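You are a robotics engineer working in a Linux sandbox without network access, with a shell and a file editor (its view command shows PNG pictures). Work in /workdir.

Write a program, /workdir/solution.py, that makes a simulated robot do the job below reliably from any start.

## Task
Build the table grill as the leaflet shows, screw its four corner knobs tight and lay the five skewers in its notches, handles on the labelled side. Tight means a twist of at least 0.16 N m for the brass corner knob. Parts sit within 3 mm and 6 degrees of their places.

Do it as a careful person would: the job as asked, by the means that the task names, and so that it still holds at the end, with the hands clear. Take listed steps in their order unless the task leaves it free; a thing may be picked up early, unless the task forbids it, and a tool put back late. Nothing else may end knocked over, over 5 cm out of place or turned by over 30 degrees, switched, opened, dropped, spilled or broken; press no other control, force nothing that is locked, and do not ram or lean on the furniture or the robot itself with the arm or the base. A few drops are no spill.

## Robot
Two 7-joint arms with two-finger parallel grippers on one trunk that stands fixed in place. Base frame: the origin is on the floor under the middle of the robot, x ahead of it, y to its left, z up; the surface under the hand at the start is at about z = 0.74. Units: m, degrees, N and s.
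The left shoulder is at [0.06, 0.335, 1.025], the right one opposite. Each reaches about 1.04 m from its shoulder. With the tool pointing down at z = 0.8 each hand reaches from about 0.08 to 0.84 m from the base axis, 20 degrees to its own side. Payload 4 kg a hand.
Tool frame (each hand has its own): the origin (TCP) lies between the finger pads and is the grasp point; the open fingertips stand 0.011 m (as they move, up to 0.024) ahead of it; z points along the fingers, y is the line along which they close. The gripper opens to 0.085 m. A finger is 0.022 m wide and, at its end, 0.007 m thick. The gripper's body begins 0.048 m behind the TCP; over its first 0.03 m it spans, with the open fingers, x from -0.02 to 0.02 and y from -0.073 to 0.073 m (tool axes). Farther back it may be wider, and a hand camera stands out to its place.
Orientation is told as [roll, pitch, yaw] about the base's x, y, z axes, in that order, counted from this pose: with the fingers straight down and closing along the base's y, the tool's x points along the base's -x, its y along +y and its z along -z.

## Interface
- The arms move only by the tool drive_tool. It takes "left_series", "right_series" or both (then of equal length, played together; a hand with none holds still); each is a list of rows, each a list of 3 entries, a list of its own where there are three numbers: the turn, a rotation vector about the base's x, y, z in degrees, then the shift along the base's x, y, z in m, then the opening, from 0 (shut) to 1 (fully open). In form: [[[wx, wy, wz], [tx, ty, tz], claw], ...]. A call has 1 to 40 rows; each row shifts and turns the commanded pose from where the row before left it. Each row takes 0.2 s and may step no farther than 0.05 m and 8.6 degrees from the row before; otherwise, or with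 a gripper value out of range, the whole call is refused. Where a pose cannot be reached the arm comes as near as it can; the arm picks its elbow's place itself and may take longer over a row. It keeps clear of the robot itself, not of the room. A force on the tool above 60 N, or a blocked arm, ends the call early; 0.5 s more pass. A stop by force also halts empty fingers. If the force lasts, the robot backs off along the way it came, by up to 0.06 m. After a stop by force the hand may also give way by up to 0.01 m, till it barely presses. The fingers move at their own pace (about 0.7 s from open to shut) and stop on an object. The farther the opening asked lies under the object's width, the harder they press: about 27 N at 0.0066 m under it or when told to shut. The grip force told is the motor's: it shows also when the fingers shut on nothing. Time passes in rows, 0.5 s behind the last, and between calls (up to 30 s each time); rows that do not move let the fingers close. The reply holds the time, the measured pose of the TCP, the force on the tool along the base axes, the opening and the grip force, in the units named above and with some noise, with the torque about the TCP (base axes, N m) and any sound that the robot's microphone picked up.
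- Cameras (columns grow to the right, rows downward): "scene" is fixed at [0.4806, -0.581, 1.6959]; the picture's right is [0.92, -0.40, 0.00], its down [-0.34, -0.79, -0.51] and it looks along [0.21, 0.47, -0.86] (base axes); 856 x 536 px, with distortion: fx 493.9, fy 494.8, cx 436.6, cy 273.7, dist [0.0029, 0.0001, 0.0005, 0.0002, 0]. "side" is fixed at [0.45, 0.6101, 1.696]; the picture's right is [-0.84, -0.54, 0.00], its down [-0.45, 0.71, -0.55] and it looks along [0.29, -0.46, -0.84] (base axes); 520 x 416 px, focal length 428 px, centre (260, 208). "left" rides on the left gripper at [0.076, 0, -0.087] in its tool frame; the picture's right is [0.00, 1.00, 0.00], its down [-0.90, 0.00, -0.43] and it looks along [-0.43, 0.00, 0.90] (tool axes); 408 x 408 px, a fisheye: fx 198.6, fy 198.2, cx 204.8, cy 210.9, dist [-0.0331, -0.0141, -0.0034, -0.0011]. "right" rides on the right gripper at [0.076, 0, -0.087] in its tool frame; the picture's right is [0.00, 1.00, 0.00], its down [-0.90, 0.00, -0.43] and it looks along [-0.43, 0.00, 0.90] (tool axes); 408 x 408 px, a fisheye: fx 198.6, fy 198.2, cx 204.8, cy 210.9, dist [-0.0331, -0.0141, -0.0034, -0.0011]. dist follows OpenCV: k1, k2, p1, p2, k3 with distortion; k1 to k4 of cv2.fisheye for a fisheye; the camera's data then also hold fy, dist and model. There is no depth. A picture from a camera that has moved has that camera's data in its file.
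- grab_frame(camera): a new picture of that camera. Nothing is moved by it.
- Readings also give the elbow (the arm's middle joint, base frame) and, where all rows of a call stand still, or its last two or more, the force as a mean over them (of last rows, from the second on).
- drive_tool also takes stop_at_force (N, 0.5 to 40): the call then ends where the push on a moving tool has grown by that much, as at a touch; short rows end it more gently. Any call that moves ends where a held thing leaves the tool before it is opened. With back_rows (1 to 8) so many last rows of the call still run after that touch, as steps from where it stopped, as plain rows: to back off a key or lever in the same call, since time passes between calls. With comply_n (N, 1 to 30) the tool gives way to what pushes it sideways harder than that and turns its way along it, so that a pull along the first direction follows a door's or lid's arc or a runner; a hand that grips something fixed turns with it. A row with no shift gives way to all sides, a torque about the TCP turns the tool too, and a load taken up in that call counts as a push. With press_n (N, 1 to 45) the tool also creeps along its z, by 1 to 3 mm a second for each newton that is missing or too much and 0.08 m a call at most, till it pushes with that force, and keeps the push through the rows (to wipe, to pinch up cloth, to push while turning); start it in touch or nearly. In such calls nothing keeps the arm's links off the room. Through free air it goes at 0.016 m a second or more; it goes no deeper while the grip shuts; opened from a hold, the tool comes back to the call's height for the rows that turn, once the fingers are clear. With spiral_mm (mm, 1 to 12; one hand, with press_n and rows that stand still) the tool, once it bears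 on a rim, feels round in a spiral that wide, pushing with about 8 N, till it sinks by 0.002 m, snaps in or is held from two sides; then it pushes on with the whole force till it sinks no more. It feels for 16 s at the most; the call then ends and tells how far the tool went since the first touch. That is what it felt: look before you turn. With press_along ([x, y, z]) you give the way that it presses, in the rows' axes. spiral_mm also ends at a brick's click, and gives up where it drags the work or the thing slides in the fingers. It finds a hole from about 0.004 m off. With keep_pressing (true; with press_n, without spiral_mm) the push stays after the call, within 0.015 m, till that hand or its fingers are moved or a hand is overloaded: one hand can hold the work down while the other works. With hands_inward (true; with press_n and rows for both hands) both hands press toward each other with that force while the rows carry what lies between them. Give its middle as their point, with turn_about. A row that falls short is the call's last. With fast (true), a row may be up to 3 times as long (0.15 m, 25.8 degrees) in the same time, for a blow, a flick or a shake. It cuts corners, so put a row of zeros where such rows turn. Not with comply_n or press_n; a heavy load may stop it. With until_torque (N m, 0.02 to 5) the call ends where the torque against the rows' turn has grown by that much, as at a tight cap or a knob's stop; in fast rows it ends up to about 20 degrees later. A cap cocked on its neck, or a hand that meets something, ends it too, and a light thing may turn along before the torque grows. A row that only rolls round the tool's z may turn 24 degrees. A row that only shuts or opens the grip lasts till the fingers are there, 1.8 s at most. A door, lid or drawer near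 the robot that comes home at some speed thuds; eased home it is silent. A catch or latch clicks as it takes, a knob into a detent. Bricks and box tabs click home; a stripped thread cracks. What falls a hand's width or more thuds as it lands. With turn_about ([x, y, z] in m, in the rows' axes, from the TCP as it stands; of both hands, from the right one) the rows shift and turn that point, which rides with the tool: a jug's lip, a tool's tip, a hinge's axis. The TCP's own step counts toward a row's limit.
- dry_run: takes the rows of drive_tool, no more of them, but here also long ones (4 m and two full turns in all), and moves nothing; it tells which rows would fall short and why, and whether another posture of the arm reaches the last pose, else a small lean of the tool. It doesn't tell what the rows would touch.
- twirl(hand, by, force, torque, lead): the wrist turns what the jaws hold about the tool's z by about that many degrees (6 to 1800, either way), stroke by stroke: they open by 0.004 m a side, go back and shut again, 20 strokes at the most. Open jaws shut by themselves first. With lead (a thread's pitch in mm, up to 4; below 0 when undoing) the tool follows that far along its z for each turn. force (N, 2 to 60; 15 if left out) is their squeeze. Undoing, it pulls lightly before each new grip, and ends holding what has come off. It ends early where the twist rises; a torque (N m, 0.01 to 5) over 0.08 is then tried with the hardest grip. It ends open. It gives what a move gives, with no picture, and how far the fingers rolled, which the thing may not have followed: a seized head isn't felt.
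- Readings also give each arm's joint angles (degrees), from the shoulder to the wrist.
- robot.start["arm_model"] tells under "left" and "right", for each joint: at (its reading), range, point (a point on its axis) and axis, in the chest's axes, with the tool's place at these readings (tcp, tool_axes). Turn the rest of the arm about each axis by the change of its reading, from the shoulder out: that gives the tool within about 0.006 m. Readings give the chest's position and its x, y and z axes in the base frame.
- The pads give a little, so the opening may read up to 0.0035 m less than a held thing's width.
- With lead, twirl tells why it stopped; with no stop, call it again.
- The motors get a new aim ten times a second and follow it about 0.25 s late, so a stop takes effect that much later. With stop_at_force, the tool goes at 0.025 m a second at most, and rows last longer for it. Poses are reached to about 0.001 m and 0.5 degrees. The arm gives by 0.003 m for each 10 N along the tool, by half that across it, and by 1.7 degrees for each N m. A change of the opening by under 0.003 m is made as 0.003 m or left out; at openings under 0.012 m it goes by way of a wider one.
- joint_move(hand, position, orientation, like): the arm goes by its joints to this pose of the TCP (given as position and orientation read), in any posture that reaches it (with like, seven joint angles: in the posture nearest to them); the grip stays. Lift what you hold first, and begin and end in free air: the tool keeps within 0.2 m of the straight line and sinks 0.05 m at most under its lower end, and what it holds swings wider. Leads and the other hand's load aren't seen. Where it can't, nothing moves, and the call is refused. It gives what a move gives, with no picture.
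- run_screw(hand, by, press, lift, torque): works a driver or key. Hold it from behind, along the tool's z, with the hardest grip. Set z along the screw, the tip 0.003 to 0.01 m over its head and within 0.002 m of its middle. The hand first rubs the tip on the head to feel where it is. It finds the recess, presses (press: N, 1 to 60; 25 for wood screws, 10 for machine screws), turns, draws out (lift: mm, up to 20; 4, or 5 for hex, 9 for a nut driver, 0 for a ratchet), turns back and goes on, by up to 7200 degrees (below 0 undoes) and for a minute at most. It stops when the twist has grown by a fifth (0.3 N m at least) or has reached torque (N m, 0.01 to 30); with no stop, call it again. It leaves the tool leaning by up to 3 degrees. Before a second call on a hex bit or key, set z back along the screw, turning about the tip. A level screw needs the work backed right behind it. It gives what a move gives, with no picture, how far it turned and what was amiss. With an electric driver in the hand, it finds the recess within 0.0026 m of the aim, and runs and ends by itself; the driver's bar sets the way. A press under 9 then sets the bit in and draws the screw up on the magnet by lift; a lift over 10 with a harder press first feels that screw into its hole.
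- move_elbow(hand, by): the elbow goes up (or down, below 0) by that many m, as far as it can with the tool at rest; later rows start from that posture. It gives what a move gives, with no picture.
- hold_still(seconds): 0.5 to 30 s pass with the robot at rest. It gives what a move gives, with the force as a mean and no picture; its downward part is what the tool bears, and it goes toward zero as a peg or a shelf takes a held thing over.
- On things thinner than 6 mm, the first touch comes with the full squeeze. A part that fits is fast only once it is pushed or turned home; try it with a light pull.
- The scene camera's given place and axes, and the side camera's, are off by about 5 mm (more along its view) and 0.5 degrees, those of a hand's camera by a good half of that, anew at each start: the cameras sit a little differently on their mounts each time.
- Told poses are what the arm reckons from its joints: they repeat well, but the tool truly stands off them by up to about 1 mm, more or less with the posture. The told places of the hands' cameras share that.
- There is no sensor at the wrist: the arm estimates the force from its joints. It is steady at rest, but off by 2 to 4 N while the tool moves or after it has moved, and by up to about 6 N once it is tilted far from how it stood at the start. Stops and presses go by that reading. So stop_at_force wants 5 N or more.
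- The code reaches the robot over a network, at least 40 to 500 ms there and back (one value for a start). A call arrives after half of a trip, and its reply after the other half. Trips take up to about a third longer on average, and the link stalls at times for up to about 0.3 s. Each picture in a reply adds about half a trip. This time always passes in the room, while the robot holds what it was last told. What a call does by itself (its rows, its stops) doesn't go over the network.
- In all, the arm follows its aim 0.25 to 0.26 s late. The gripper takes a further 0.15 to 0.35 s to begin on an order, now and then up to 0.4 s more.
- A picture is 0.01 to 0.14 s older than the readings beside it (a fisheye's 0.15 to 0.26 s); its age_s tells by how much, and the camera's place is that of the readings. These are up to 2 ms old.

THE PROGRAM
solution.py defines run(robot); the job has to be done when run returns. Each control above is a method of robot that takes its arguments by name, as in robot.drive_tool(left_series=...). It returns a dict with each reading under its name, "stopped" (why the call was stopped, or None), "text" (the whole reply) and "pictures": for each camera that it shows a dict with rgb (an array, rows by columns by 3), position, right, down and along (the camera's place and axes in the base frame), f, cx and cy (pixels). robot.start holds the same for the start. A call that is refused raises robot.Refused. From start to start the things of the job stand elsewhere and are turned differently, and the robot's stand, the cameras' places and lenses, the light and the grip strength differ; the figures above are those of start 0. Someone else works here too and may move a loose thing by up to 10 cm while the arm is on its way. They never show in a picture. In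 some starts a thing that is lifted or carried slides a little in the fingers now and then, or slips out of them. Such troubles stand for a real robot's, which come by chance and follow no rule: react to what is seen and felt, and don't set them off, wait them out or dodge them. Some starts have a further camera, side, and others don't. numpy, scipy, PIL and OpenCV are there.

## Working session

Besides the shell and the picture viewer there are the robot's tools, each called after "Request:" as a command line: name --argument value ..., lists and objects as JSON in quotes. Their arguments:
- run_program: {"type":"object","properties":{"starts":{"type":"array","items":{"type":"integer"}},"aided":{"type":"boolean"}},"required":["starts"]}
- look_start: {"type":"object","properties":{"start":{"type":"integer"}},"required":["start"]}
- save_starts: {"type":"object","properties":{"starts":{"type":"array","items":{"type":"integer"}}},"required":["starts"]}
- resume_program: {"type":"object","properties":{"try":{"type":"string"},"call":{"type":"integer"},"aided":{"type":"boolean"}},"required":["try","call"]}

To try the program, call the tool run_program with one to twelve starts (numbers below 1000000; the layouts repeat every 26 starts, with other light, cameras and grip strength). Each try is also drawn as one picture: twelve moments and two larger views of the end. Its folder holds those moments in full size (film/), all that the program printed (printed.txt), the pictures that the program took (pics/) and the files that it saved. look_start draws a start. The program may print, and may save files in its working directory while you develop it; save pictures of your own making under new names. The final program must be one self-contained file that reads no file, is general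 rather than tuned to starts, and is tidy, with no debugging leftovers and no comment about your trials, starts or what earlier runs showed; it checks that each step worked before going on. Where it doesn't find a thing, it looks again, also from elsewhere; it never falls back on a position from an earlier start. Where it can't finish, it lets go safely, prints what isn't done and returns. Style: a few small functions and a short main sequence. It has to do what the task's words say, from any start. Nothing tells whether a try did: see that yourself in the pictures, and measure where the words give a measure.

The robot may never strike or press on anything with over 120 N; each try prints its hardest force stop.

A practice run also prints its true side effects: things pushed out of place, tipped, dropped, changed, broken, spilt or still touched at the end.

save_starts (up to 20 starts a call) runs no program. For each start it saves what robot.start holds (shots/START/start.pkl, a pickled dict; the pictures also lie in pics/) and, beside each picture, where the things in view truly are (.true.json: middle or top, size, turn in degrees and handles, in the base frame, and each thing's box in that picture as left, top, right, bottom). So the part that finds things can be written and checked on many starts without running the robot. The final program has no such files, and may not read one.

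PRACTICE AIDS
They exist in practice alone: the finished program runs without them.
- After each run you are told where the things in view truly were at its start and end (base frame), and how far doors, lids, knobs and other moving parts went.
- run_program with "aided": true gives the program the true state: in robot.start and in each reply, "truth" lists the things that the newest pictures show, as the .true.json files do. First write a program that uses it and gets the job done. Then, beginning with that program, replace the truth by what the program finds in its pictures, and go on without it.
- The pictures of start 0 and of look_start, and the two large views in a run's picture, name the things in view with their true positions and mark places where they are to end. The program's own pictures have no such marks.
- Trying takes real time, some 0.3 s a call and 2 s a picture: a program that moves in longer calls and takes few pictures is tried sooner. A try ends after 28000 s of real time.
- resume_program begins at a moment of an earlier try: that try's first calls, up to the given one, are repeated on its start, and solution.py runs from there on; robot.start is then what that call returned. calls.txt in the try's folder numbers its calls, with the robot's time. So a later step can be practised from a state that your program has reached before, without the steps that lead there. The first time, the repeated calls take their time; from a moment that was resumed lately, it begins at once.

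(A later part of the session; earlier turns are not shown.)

```bash
cd /workdir && wc -l src/*.py && cat src/a_geometry.py src/b_parts.py
```

```text
  203 src/a_geometry.py
  411 src/b_parts.py
  367 src/c_vision.py
  206 src/d_arms.py
  240 src/e_shop.py
  140 src/f_plan.py
  418 src/g_skills.py
 1985 total
"""Builds the table grill: grates, long walls, end walls, corner knobs, skewers.

The hand cameras find every part by fitting its model to their pictures. A planner picks the hand and the grasp,
with a regrasp on the table where one grasp won't do. Every step is checked and redone if need be.
Lengths are in metres and angles in degrees, except in the part drawings, which are in millimetres.
"""
import collections
import contextlib
import functools
import itertools

import cv2
import numpy as np
from scipy.ndimage import map_coordinates
from scipy.spatial.transform import Rotation

cv2.setNumThreads(1)
X, Y, Z = np.eye(3)
MM = 0.001
TABLE = 0.74
PLUS_MINUS = (1, -1)


class Trouble(Exception):
    """A step did not work out; the job goes on from a fresh look."""


class Stuck(Trouble):
    """An arm did not get where it was sent."""


class NoWay(Trouble):
    """An arm has no clear way to a pose."""


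class Gone(Trouble):
    """A thing is not where it was last seen."""

    def __str__(self):
        return f"the {self.args[0].kind.name} is not where it was"


class Slip(Gone):
    """A part is no longer in the hand."""

    def __str__(self):
        return f"the {self.args[0].kind.name} has slipped from the hand"


# ---------------------------------------------------------------- geometry

def vec(*values):
    return np.array(values, float)


def norm(v):
    return np.sqrt(dot(v, v))


def dot(a, b):
    return np.einsum("...i,...i", a, b)


def unit(v):
    return v / (norm(v)[..., None] + 1e-12)


def sin(degrees):
    return np.sin(np.radians(degrees))


def cos(degrees):
    return np.cos(np.radians(degrees))


def angle(a, b):
    return np.degrees(np.arctan2(norm(np.cross(a, b)), dot(a, b)))


def turn(axis, degrees=1.0):
    spin = np.asarray(axis, float) * np.radians(degrees)[..., None]
    return Rotation.from_rotvec(spin.reshape(-1, 3)).as_matrix().reshape(spin.shape + (3,))


def rotvec(R):
    return Rotation.from_matrix(R).as_rotvec(degrees=True)


def grid(*axes):
    return np.array(list(itertools.product(*axes)), float)


class Pose:
    """A rigid frame with origin p and rotation R, or an array of such frames."""

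    def __init__(self, p=(0, 0, 0), R=np.eye(3)):
        p, R = np.asarray(p, float), np.asarray(R, float)
        shape = np.broadcast_shapes(p.shape[:-1], R.shape[:-2])
        self.p, self.R = np.broadcast_to(p, shape + (3,)), np.broadcast_to(R, shape + (3, 3))
        self.x, self.y, self.z = np.moveaxis(self.R, -1, 0)

    @staticmethod
    def join(poses):
        return Pose(np.vstack([a.p.reshape(-1, 3) for a in poses]), np.vstack([a.R.reshape(-1, 3, 3) for a in poses]))

    def __len__(self):
        return len(self.p)

    def __getitem__(self, index):
        return Pose(self.p[index], self.R[index])

    def __matmul__(self, other):
        if isinstance(other, Pose):
            return Pose(self.p + (self.R @ other.p[..., None])[..., 0], self.R @ other.R)
        other = np.asarray(other)
        return other @ np.swapaxes(self.R, -1, -2) + (self.p if other.ndim == 1 else self.p[..., None, :])

    def __iter__(self):
        return (self[i] for i in range(len(self)))

    def __add__(self, shift):
        return Pose(self.p + shift, self.R)

    def inv(self):
        back = np.linalg.inv(self.R)
        return Pose(-(back @ self.p[..., None])[..., 0], back)

    def back(self, distance):
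        return self + self.z * -np.asarray(distance)[..., None]

    def nudged(self, twist):
        """Shifted and turned along its own axes by a vector of three millimetres and three degrees."""
        return self @ Pose(twist[..., :3] * MM, turn(twist[..., 3:]))

    def twist_to(self, other):
        step = self.inv() @ other
        return np.concatenate([step.p / MM, rotvec(step.R)], axis=-1)


def twists_about(frame):
    """The unit twists along a frame's axes, as twists along the axes in which the frame is given."""
    return Pose().twist_to(frame.nudged(0.01 * np.eye(6)) @ frame.inv()) * 100


def spun(axis, degrees, about=(0, 0, 0)):
    return Pose(about) @ Pose(R=turn(axis, degrees)) @ Pose(-np.asarray(about))


class Solids:
    """Boxes, given by their frames and half sizes, and rounded off by a radius; a ball is a box of no size."""

    def __init__(self, frames, half, radius=0.0):
        self.frames, self.half, self.radius = frames, half, np.broadcast_to(radius, len(half))

    @staticmethod
    def drawn(ranges):
        """From rows of x, y and z ranges in millimetres."""
        ranges = np.array(ranges, float) * MM
        return Solids(Pose(ranges.mean(2)), np.ptp(ranges, axis=2) / 2)

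    @staticmethod
    def of_balls(balls):
        return Solids(Pose(balls[:, :3]), 0 * balls[:, :3], balls[:, 3])

    @staticmethod
    def join(groups):
        return Solids(Pose.join([g.frames for g in groups]), np.vstack([g.half for g in groups]),
                      np.concatenate([g.radius for g in groups]))

    def __getitem__(self, index):
        return Solids(self.frames[index], self.half[index], self.radius[index])

    def at(self, pose):
        return Solids(pose @ self.frames, self.half, self.radius)

    def local(self, points):
        return (np.reshape(points, (1, -1, 3)) - self.frames.p[:, None]) @ self.frames.R

    def distances(self, points):
        excess = np.abs(self.local(points)) - self.half[:, None]
        return norm(np.maximum(excess, 0)) + np.minimum(excess.max(-1), 0) - self.radius[:, None]

    def gaps(self, pose, balls):
        """The gap between each box nearby and a set of balls at a pose."""
        centres = pose @ balls[:, :3]
        near = self[self.distances(centres.mean(0))[:, 0] < norm(centres - centres.mean(0)).max() + 0.08]
        return (near.distances(centres) - balls[:, 3]).min(1)

    def clearance(self, poses, balls):
        return np.array([self.gaps(pose, balls).min(initial=0.05) for pose in poses])

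    def bar(self, poses, balls, margin):
        """Whether balls that move through these poses get nearer to a box than a margin, and than they began."""
        gaps = np.array([(self.distances(pose @ balls[:, :3]) - balls[:, 3]).min(1) for pose in poses])
        return (gaps < np.minimum(gaps[0], margin) - 0.0005).any()

    def hide(self, points, eye):
        """Which points are out of sight from the eye."""
        start = self.local(points)
        way = self.local(eye) - start + 1e-12
        reach = (self.half + 0.8 * self.radius[:, None] - 1e-5)[:, None] / np.abs(way)
        enter, leave = (-start / way - reach).max(-1), (-start / way + reach).min(-1)
        return ((leave > np.maximum(enter, 0)) & (enter < 1)).any(0)


# ---------------------------------------------------------------- the hand

MOUNT = Pose((0.0763, 0, -0.0866), np.array([[0, 1, 0], [-0.9028, 0, -0.43], [-0.43, 0, 0.9028]]).T)
OPEN = 0.085
RELEASE = 0.012
IN_PADS = vec(1, 0, 1, 0, 1, 0)     # the twists that keep a thing flat on the pads


def tip_reach(gap):
    """How far the fingertips stand ahead of the TCP at this opening."""
    return np.sqrt(0.0575 ** 2 - (gap / 2 - 0.0055) ** 2) - 0.033


@functools.lru_cache(None)
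def hand_balls(gap):
    """Rows of x, y, z and radius in the tool frame that fill the fingers, the wrist and the camera."""
    g, tip = gap / 2, tip_reach(gap)
    bend = np.arctan2(tip + 0.033, g - 0.0055) - 0.992
    knee = vec(0.0306 + 0.0317 * np.cos(bend), -0.0835 + 0.0317 * np.sin(bend))
    heel, joint, root = vec(g + 0.0257, tip - 0.051), vec(g + 0.0077, tip - 0.0445), vec(0.0132, -0.0775)
    finger = [(x, g + 0.004, tip - z, 0.004) for x in (-0.0075, 0, 0.0075) for z in (0.004, 0.010, 0.017)]
    finger += [(x, g + 0.007, tip - 0.028, 0.007) for x in (-0.005, 0.005)]
    finger += [(x, *(heel + t * (knee - heel)), 0.009) for x in (-0.006, 0.006) for t in (0, 0.33, 0.67, 1)]
    finger += [(x, *(joint + t * (root - joint)), 0.008) for x in (-0.012, 0, 0.012) for t in (0, 0.25, 0.5, 0.75)]
    finger += [(0, 0.035, -0.088, 0.018)]
    wrist = [(0, 0, -0.103, 0.038), (0, 0, -0.125, 0.04)] + [(0, 0, -z, 0.048) for z in np.arange(0.16, 0.33, 0.03)]
    camera = [(0.05, 0, -0.115, 0.016), (0.08, 0, -0.097, 0.022), (-0.045, 0, -0.11, 0.02)]
    camera += [(0.06, y, -0.16, 0.028) for y in (-0.025, 0, 0.025)]
    return np.array(finger + [(x, -y, z, r) for x, y, z, r in finger] + wrist + camera)


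def finger_balls(gap):
    """The part of the hand that its own camera sees."""
    balls = hand_balls(round(gap, 3))
    return balls[(balls[:, 0] < 0.04) & (balls[:, 2] > -0.11)]


def tool_frame(p, z, y):
    return Pose(p, np.stack([np.cross(y, z), y, z], -1))


# The tool's pose on a part before and after the fingers shut; only with a firm grasp is a part put into the grill.
Grasp = collections.namedtuple("Grasp", "pick hold width opening cost firm")


def pinches(x, depth, width, leans, cost=0.0, frame=Pose(), play=0.018, firm=True):
    """Grasps from above that close along a frame's y, with the fingertips' lower corner at a height in millimetres."""
    grasps = []
    for lean, side, flip in grid(leans, PLUS_MINUS, PLUS_MINUS)[2 * (leans[0] == 0):]:
        z = vec(side * sin(lean), 0, -cos(lean))
        tip = vec(x + 6 * z[0], 0, depth + 11 * sin(lean)) * MM
        hold = frame @ tool_frame(tip - z * tip_reach(width), z, flip * Y)
        grasps.append(Grasp(hold, hold, width, width + play, cost + (lean / 35) ** 2, firm))
    return grasps


def slanted_pinches(grasps, slants, depth=0.014):
    """The same for a plate's top edge with the fingers at a slant to the plate, which swings into line in them."""
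    slanted = []
    for grasp, slant in itertools.product(grasps, slants):
        swing, room = spun(X, slant, 0.07 * Z), depth * np.tan(np.radians(slant))
        pick = swing @ grasp.hold + swing.y * -room / 2
        slanted.append(grasp._replace(pick=pick, opening=round(abs(room) + 0.016, 3), cost=grasp.cost + (slant / 50) ** 2))
    return slanted


# ---------------------------------------------------------------- the parts

# Red minus green, green minus blue and brightness, with the table as white: the mean and the spread of each.
COLOURS = {
    "table": ((0.00, -0.01, 0.95), (0.025, 0.025, 0.17)),
    "steel": ((0.05, 0.07, 0.80), (0.025, 0.025, 0.30)),
    "iron": ((0.02, -0.01, 0.48), (0.030, 0.030, 0.17)),
    "red": ((0.58, 0.03, 0.50), (0.110, 0.045, 0.30)),
    "wood": ((0.22, 0.20, 0.80), (0.050, 0.050, 0.25)),
    "handle": ((0.18, 0.06, 0.50), (0.050, 0.040, 0.14)),
    "brass": ((0.16, 0.42, 0.90), (0.090, 0.085, 0.40)),
}
LAYER = {name: i for i, name in enumerate([*COLOURS, "brown", "not red", "dark", "along", "askew", "open"])}


def span(half, middle=0.0):
    return middle - half, middle + half


def box_patches(ranges, colour, step):
    """Rows of place, normal times area and colour layer that cover the faces of a box."""
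    ranges, rows = np.array(ranges, float), []
    sizes = np.ptp(ranges, axis=1)
    ticks = [np.linspace(lo + 1, hi - 1, int(np.ceil((hi - lo) / step))) for lo, hi in ranges]
    for axis, side in itertools.product(range(3), (0, 1)):
        points = grid(*[ranges[i, side:side + 1] if i == axis else ticks[i] for i in range(3)])
        area = sizes.prod() / sizes[axis] / len(points) * (2 * side - 1) * np.eye(3)[axis]
        rows += [(*point, *area, LAYER[colour]) for point in points]
    return rows


def turned_patches(profile, colour, frame=Pose(), count=12, weight=1.0):
    """The same for a profile of (radius, height) corners that is turned about a frame's z."""
    rows = []
    for (r0, z0), (r1, z1) in zip(profile, profile[1:]):
        rings = int(np.ceil(np.hypot(r1 - r0, z1 - z0) / 5))
        for i in range(rings):
            r, z = vec(r0, z0) + (i + 0.5) / rings * vec(r1 - r0, z1 - z0)
            area = vec(z1 - z0, 0, r0 - r1) * 2 * np.pi * r / rings / count * weight
            for R in turn(Z, (np.arange(count) + 0.4 * len(rows) / count) * 360 / count):
                rows.append((*(frame @ (R @ vec(r, 0, z))), *(frame.R @ R @ area), LAYER[colour]))
    return rows


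def strokes(start, end, step):
    """Rows of place and direction times length along a line that shows in pictures."""
    start, end = vec(*start), vec(*end)
    count = int(np.ceil(norm(end - start) / step))
    return [(*(start + (i + 0.5) / count * (end - start)), *(end - start) / count) for i in range(count)]


def sharp_edges(solids, step):
    """Points on the outer edges of touching boxes, each with the normals of its two faces."""
    rows = []
    for middle, half in zip(solids.frames.p, solids.half):
        for axis, s, t in itertools.product(np.eye(3), PLUS_MINUS, PLUS_MINUS):
            a, b = s * np.roll(axis, 1), t * np.roll(axis, 2)
            for along in np.linspace(-1, 1, int(2 * half @ axis / step) + 2)[1:-1]:
                rows.append((middle + half * (along * axis + a + b), a, b))
    points, a, b = np.moveaxis(np.array(rows), 1, 0)
    filled = sum(solids.distances(points + 1e-4 * (s * a + t * b)).min(0) < 0 for s, t in grid(PLUS_MINUS, PLUS_MINUS))
    return np.array(rows)[filled % 2 == 1]


def turned_edges(profile, frame=Pose(), count=16):
    """The same for a turned profile, taken as a body of flat facets."""
    corners, facet = np.array([(r, 0, z) for r, z in profile]) * MM, turn(Z, 180 / count)
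    normals, rows = unit(np.cross(Y, np.diff(corners, axis=0))), []
    for start, end, normal in zip(corners, corners[1:], normals):
        rows += [(p, facet @ normal, normal @ facet) for p in np.linspace(start, end, int(norm(end - start) / 0.003) + 2)[1:-1]]
    rows += zip(corners[1:], normals, normals[1:])
    rows = np.vstack([np.array(rows) @ (frame.R @ R).T for R in turn(Z, np.arange(count) * 360 / count)])
    return rows + (frame.p, 0 * X, 0 * X)


def disc(radius, heights):
    """Boxes that nearly fill a disc."""
    return [(span(radius * cos(a)), span(radius * sin(a)), heights) for a in (20, 45, 70)]


def pan_drawing():
    boxes = [(span(61.25), span(120), (19.5, 21)), (span(61.25), span(2), (19.5, 40))]
    for s in PLUS_MINUS:
        boxes += [(span(3.25, 64.5 * s), span(133), (19.5, 40)), (span(67.75), span(6.5, 126.5 * s), (19.5, 40)),
                  (span(3.5, 57.8 * s), span(120), (19.5, 33.5))]
    for sx, sy in grid(PLUS_MINUS, PLUS_MINUS):
        boxes.append((span(4.45, 65 * sx), span(4.45, 130 * sy), (0, 110.5)))
        for lip in (-3, 3):
            boxes.append((span(1.45, 65 * sx + lip), span(3.2, 122.4 * sy), (40, 110.5)))
            boxes.append((span(3.2, 57.4 * sx), span(1.45, 130 * sy + lip), (40, 110.5)))
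    return boxes


class Kind:
    """What is known of one sort of part. Its origin is the middle of its underside, z is up."""
    name = ""
    boxes = ()
    edge_boxes = ()          # its finer shape
    edges = None             # what gives the precise pose, if not the edges of those boxes
    channel = vec(1, 1, 1) / 3
    outline_only = False
    patches = ()
    marks = ()               # patches that tell the twins apart
    lines = ()
    line_width = 0.0         # what a millimetre of line is worth in square millimetres of colour
    colour = ""              # the colour to look for, and where it lies on the part
    spot = (0, 0, 0)
    spot_size = 20
    mimics = ()              # other colours that the cover may show
    cover = None             # balls that cover it in a picture
    homes = ()               # where it is kept, in the bench's frame
    loose = True
    heights = (0,)
    tilts = Pose(R=[np.eye(3)])     # how it may lean as it lies
    yaws = range(0, 360, 15)
    spread = (8, 8, 8, 8, 8, 8)
    twins = Pose(R=[np.eye(3)])     # poses that have the same outline
    near_misses = ()         # poses that share many of its edges
    same = Pose(R=[np.eye(3)])      # poses that are just as good
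    grasps = ()
    seats = ()               # its places in the grill, in the pan's frame
    hover = 0.02             # how far above its place it is lined up
    rests = Pose(R=[np.eye(3)])     # how it may be put down on the table
    slide = (3, 0.5, 3, 0.5, 3, 0.5)   # how far off it may sit in the fingers, in the tool's axes
    tolerance = (2.5, 2.5, 2.2, 3, 3, 3)   # how far off its seat it may seem, in its own axes
    watch = None             # the tool's axis along which the other hand's camera watches it being lined up
    hull = None              # balls that fill it

    def __init__(self):
        self.solids = Solids.drawn(self.boxes)
        if self.edge_boxes:
            self.edge_solids = Solids.drawn(self.edge_boxes)
            self.edges = sharp_edges(self.edge_solids, 0.004) if self.edges is None else self.edges
        self.patches, self.marks, lines = np.array(self.patches), np.array(self.marks), np.reshape(self.lines, (-1, 6))
        self.line_points, self.line_steps, self.spot = lines[:, :3] * MM, lines[:, 3:], vec(*self.spot) * MM
        areas = norm(self.patches[:, 3:6])
        self.mean_size = areas.sum() / 4 + 0.6 * self.line_width * norm(self.line_steps).sum()
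        self.cover = MM * (np.c_[self.patches[:, :3], 0.7 * np.sqrt(areas) + 1] if self.cover is None else self.cover)
        self.corners = np.vstack([c + h * grid(*[PLUS_MINUS] * 3) for c, h in zip(self.solids.frames.p, self.solids.half)])
        self.spread, self.slide = vec(*self.spread), vec(*self.slide)
        if self.loose:
            skin = MM * np.array([(*row[:3], 2) for box in self.boxes for row in box_patches(box, "red", 16)])
            self.landmarks = skin[::1 + len(skin) // 16, :3] + MM * Z
            self.hull = skin if self.hull is None else MM * self.hull
        body = hand_balls(0.02)[hand_balls(0.02)[:, 2] < -0.05]
        self.grasps = [g for g in self.grasps if self.solids.gaps(g.hold, body).min(initial=1) > 0.003]
        if self.grasps:
            self.picks, self.holds = (Pose.join([g[i] for g in self.grasps]) for i in (0, 1))
            self.firm = np.array([g.firm for g in self.grasps])

    def like(self, pose, model):
        """Of the poses that are as good as one, that which is turned most like a model."""
        poses = pose @ self.same
        return poses[norm(model.twist_to(poses)[:, 3:]).argmin()]

    def lookalikes(self, pose):
        """Other poses that may be the true one, each with how much better it has to fit to be believed."""
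        return [(pose @ miss, 0.04) for miss in self.near_misses]

    def rest(self, random):
        """A pose in which it can be put down, drawn by lot, in the bench's frame."""
        place = vec(random.uniform(-0.22, 0.15), random.uniform(-0.55, 0.55) * random.choice((0.5, 1)), 0)
        pose = Pose(place, turn(Z, random.uniform(0, 360))) @ self.rests[random.integers(len(self.rests))]
        overhang = (pose @ self.corners).clip((-0.215, -0.59, -1), (1, 0.59, 1)) - pose @ self.corners
        return pose + (overhang.max(0) + overhang.min(0))


class Pan(Kind):
    name = "pan"
    edge_boxes = pan_drawing()
    boxes = edge_boxes + [(span(3, 65 * s), span(3, 130 * t), (110, 122)) for s, t in grid(PLUS_MINUS, PLUS_MINUS)]
    patches = box_patches((span(68), span(133), (20, 38)), "steel", 20)
    lines = [row for x in (-67.7, -61.2, 61.2, 67.7) for row in strokes((x, -120, 40), (x, 120, 40), 20)] + [
        row for y in (-133, -120, 0, 120, 133) for row in strokes((-55, y, 40), (55, y, 40), 20)]
    line_width = 15
    colour, spot, spot_size, heights = "steel", (0, 0, 30), 110, (30,)
    mimics, cover = ("handle", "iron"), grid((-65, 65), (-130, 130), range(5, 115, 8), [8])
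    yaws = range(-90, 90, 10)
    spread = (12, 12, 0, 0, 0, 5)


class Grate(Kind):
    name = "grate"
    fin = (span(19.5), span(6), (6, 28))
    boxes = [fin, (span(60), span(57.5), (0, 6))]
    edge_boxes = [fin] + [(span(4.25, 55.75 * s), span(57.5), (0, 6)) for s in PLUS_MINUS] + [
        (span(52), span(3.8, 13.42 * i), (0, 6)) for i in range(-4, 5)]
    patches = box_patches(boxes[1], "iron", 12)
    lines = [row for y in np.arange(-57.5, 58, 11.5) for row in strokes((-50, y, 6), (50, y, 6), 20)] + [
        row for x in (-60, 60) for row in strokes((x, -57, 6), (x, 57, 6), 12)]
    line_width = 12
    colour, spot, spot_size, heights = "iron", (0, 0, 6), 90, (6, 40)
    yaws = range(0, 180, 10)
    spread = (8, 8, 5, 5, 5, 5)
    same, near_misses = spun(Z, (0, 180)), Pose([-0.0134 * Y, 0.0134 * Y, -0.008 * X, 0.008 * X])
    grasps = pinches(0, 9, 0.012, range(0, 51, 10)) + pinches(0, 9, 0.039, range(0, 41, 10), 1, spun(Z, 90))
    seats = [Pose((0, y, 0.0335)) for y in (-0.061, 0.061)]


def outline(half):
    corners = [(-half, 0, 0), (half, 0, 0), (half, 0, 70), (-half, 0, 70)]
    return [row for i in range(4) for row in strokes(corners[i - 1], corners[i], 10)]


class Wall(Kind):
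    line_width = 10
    channel = vec(1, -1, 0)
    outline_only = True
    colour, spot, spot_size, heights = "red", (0, 0, 35), 40, (5, 20, 40, 75)
    twins = spun((X, X, Y, Z), (0, 180, 180, 180), (0, 0, 0.035))
    near_misses = Pose.join([spun(X, (-30, -15, 15, 30), height * Z) for height in (0, 0.07)])
    spread = (10, 10, 10, 12, 6, 6)
    tolerance = (10, 2.5, 2.2, 3, 2, 2)
    hover, watch, slide = 0.097, Y, (4, 0.3, 4, 0.3, 4, 0.3)
    flat_pinches = [g for x, side in grid((0, -20, 20), PLUS_MINUS) for g in pinches(
        x, -1.8, 0.07, (0, 8), 2 + abs(x) / 20, spun(X, 90 * side) + 0.035 * Z, 0.01, False)]

    def rest(self, random):
        """It has to lie with its top edge over the table's edge to be taken up again, if it has no handle to lie on."""
        if self is END_WALL and random.random() < 0.97:
            return super().rest(random)
        side = random.integers(-1, 2)
        edge = vec(random.uniform(-0.15, 0.1), 0.61 * side, 0) if side else vec(-0.235, random.uniform(-0.5, 0.5), 0)
        return Pose(edge, turn(Z, 180 - 90 * side)) @ Pose((-0.048, 0, 0.001), turn(Z, -90) @ turn(X, -90))


class LongWall(Wall):
    name = "long wall"
    boxes = [(span(124.5), span(1), (0, 70))]
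    edge_boxes = [(span(124.5), span(1), (0, 62))] + [(span(17.5, x), span(1), (62, 70)) for x in (-66, -22, 22, 66)] + [
        (span(16, 108.5 * s), span(1), (62, 70)) for s in PLUS_MINUS]
    marks = [(x + shift, 1.1 * s, 66, 0, s, 0, LAYER[colour]) for x, s in grid(range(-88, 89, 44), PLUS_MINUS)
             for shift, colour in ((-11, "red"), (-1, "not red"), (1, "not red"), (11, "red"))]
    patches = box_patches(boxes[0], "red", 14)
    lines = outline(124.5)
    homes = [Pose((-0.035, y, 0.003)) for y in (0.21, 0.262)]
    tilts, yaws = spun(X, range(-90, 91, 30)), range(0, 180, 10)
    same = spun(Z, (0, 180))
    grasps = [g for x in (0, -22, 22) for g in pinches(x, 46, 0.002, range(0, 56, 11), abs(x) / 30)]
    grasps += slanted_pinches(pinches(0, 56, 0.002, range(0, 46, 15), 1), (-60, -40, -20, 20, 40, 60)) + Wall.flat_pinches
    seats = [Pose((x, 0, 0.04), turn(Z, 90)) for x in (0.065, -0.065)]


class EndWall(Wall):
    """Its handle is on the side of -y."""
    name = "end wall"
    edge_boxes = [(span(59.5), span(1), (0, 70))]
    boxes = edge_boxes + [(span(34), span(6.5, -22), span(6.5, 48)), (span(34), (-22, -1), span(2, 48))]
    patches = box_patches(boxes[0], "red", 10)
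    marks = turned_patches([(6, -29), (6, 29)], "brown", Pose((0, -22, 48), turn(Y, 90)), 8)
    lines = outline(59.5)
    homes = [Pose((-0.15, y, 0.003), turn(Z, -90)) for y in (-0.08, 0.08)]
    tilts, yaws = spun(X, range(-90, 91, 22)), range(0, 180, 10)
    grasps = [g for x in (0, -18, 18) for g in pinches(x, 55, 0.002, range(0, 46, 15), abs(x) / 20)]
    grasps = slanted_pinches(grasps, (-60, -45, -30, -15, 0, 20, 40, 60)) + Wall.flat_pinches
    seats = [Pose((0, -0.13, 0.04)), Pose((0, 0.13, 0.04), turn(Z, 180))]
    rests = spun(X, (59, 69)) @ Pose((0, 0.022, -0.048)) + 0.0065 * Z


PITCH, THREAD = 0.001, 0.006    # how far a knob sinks in one turn, and in all
TIGHT = 0.2          # N m, with a margin over what the task asks
KNOB_PLAY = 0.044    # the opening at which the fingers swing round a knob


class Knob(Kind):
    name = "knob"
    boxes = [(span(12), span(12), (0, 23.5))]
    edge_boxes = disc(10.7, (0.2, 2.8)) + disc(6, (2.8, 8.7)) + disc(11.6, (8.7, 17.3)) + disc(8.5, (17.3, 19.8))
    head = [(12, 8.5), (12, 17.3), (9.5, 20), (6, 22.2), (0, 23.5)]
    edges = turned_edges([(3.3, 2), (3.3, 0), (11, 0), (11, 3), (6.5, 3), (6.5, 8.5)] + head, count=24)
    hull = np.array([(0, 0, 11.75, 14)])
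    channel = vec(0, 1, -1)
    patches = turned_patches([(4, 0), (11, 0)] + head, "brass", count=14)
    colour, spot, spot_size, heights = "brass", (0, 0, 11.75), 16, (12, 32, 55, 85, 122)
    yaws = (0,)
    spread = (4, 4, 4, 0, 0, 0)
    same = spun(Z, range(0, 360, 20))
    grasps = pinches(0, 5, 0.024, (0, 5, 10, 16, 24, 32, 40), play=0.014)
    grasps += [g for lean in (50, 60, 75, 90, 120, 135, 150, 180)
               for g in pinches(0, 7.75, 0.024, [0], 2, spun(Y, lean, 0.01175 * Z), 0.02, False)]
    rests = Pose.join([Pose(), Pose(), spun(Y, 90, 0.01175 * Z)])
    seats = [Pose((0.065 * sx, 0.13 * sy, 0.1165)) for sx, sy in grid(PLUS_MINUS, PLUS_MINUS)]
    hover, watch, slide, tolerance = 0.015, X, (2, 0.3, 1, 0, 0, 0), (3, 3, 3, 20, 20, 360)

    def lookalikes(self, pose):
        """It may stand, or lie on its head or its side, or lean on something."""
        return [(Pose(pose @ self.spot, turn(Z, yaw) @ turn(Y, tilt)) @ Pose(-self.spot), handicap)
                for tilt, step, handicap in ((0, 360, 0), (180, 360, 0.03), (90, 15, 0.03), (45, 45, 0.18)) for yaw in range(0, 360, step)]


class Skewer(Kind):
    """Its origin is on its axis, and x points to its tip."""
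    name = "skewer"
    boxes = [((-121.5, -64), span(7.3), span(7.3)), ((-64, 121.5), span(2.5), span(2.5))]
    axis, handle = spun(Y, 90), [(0, -121.5), (4.5, -121.5), (7.3, -116), (7.3, -77), (5, -68.5)]
    edge_boxes = [((-64.5, 110), span(2.5), span(2.5)), ((-116, -72), span(4.8), span(4.8))]
    edges = np.vstack([sharp_edges(Solids.drawn(edge_boxes[:1]), 0.005), turned_edges(handle + [(4.5, -68), (4.5, -64.5), (2.5, -64.5)], axis)])
    patches = turned_patches(handle, "handle", axis, 10) + turned_patches([(4.5, -68), (4.5, -64.5)], "brass", axis, 10)
    lines = [row for y in (-2.7, 2.7) for row in strokes((-60, y, 0), (110, y, 0), 8)]
    line_width = 3
    homes = [Pose((-0.005, -0.212 - 0.044 * i, 0.02)) for i in range(5)]
    colour, spot, spot_size, heights = "handle", (-95, 0, 0), 14, (7, 20, 50, 100)
    tilts, yaws = spun(Y, (0, 15, 30, -15)), range(0, 360, 3)
    spread = (5, 3, 3, 0, 1.5, 1.5)
    same = spun(X, (0, 180))
    grasps = [g for x in (-90, -104) for g in pinches(x, -4.5, 0.0148, range(0, 37, 12), (-90 - x) / 40, play=0.014)]
    grasps += [g for x, tilt in grid((-84, -100), (-14, -7, 7, 14))
               for g in pinches(x, -3.2, 0.0148, range(0, 46, 9), 3 + abs(tilt) / 7, spun(X, tilt), 0.0065)]
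    grasps += [g for x in (-20, 15, 50) for g in pinches(x, -3, 0.005, range(0, 37, 12), 3, play=0.016)]
    seats = [Pose((-0.0207, 0.044 * i, 0.102)) for i in (2, 1, 0, -1, -2)]
    rests = spun(Y, [1.7]) + 0.0047 * Z
    watch, slide, tolerance = Y, (2, 0.3, 1, 0, 1, 0.7), (2.2, 3, 4, 360, 3, 2)


class Bench(Kind):
    """The table with the stands, the racks and the skewer board that are fixed to it."""
    name = "bench"
    wood = [(span(12, -150), span(40, 80 * s), (0, 19)) for s in PLUS_MINUS]
    wood += [(span(60, -35), span(12, y), (0, 19)) for y in (210, 262)] + [((-115, 105), (-405, -195), (0, 3))]
    wood += [(span(6, x), (-405, -195), (0, 18)) for x in (-50, 70)]
    boxes = [((-235, 465), span(610), (-50, 0))] + wood
    patches = [row for box in wood[:5] for row in box_patches(box, "wood", 14) if row[5] > 0]
    loose, colour, spread = False, "wood", (10, 10, 0, 0, 0, 1)


class Leaflet(Kind):
    """Its y runs up its face from the middle of its lower edge."""
    name = "leaflet"
    boxes = [(span(210), (0, 320), (-300, 0))]
    patches = [(x + u, y + v, 0, 0, 0, 500, LAYER["dark"]) for x, y in ((51, 62), (153, 68), (-153, 195), (51, 210))
               for u, v in grid((-25, 0, 25), (-9, 9))]
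    lines = [row for y in (0, 143) for row in strokes((-210, y, 0), (210, y, 0), 15)] + [
        row for x in (-210, -102, 0, 102, 210) for row in strokes((x, 0, 0), (x, 143, 0), 15)]
    line_width = 15
    loose, colour = False, "dark"
    mimics, cover = ("handle", "iron", "red", "brass"), grid(range(-190, 191, 20), range(40, 280, 20), [0], [16])
    upright = Pose(R=turn(Z, -90) @ turn(X, 60))
    spread = (10, 0, 8, 0, 3, 0)


PAN, GRATE, LONG_WALL, END_WALL, KNOB, SKEWER = Pan(), Grate(), LongWall(), EndWall(), Knob(), Skewer()
BENCH, LEAFLET = Bench(), Leaflet()
PARTS = (GRATE, LONG_WALL, END_WALL, KNOB, SKEWER)
```

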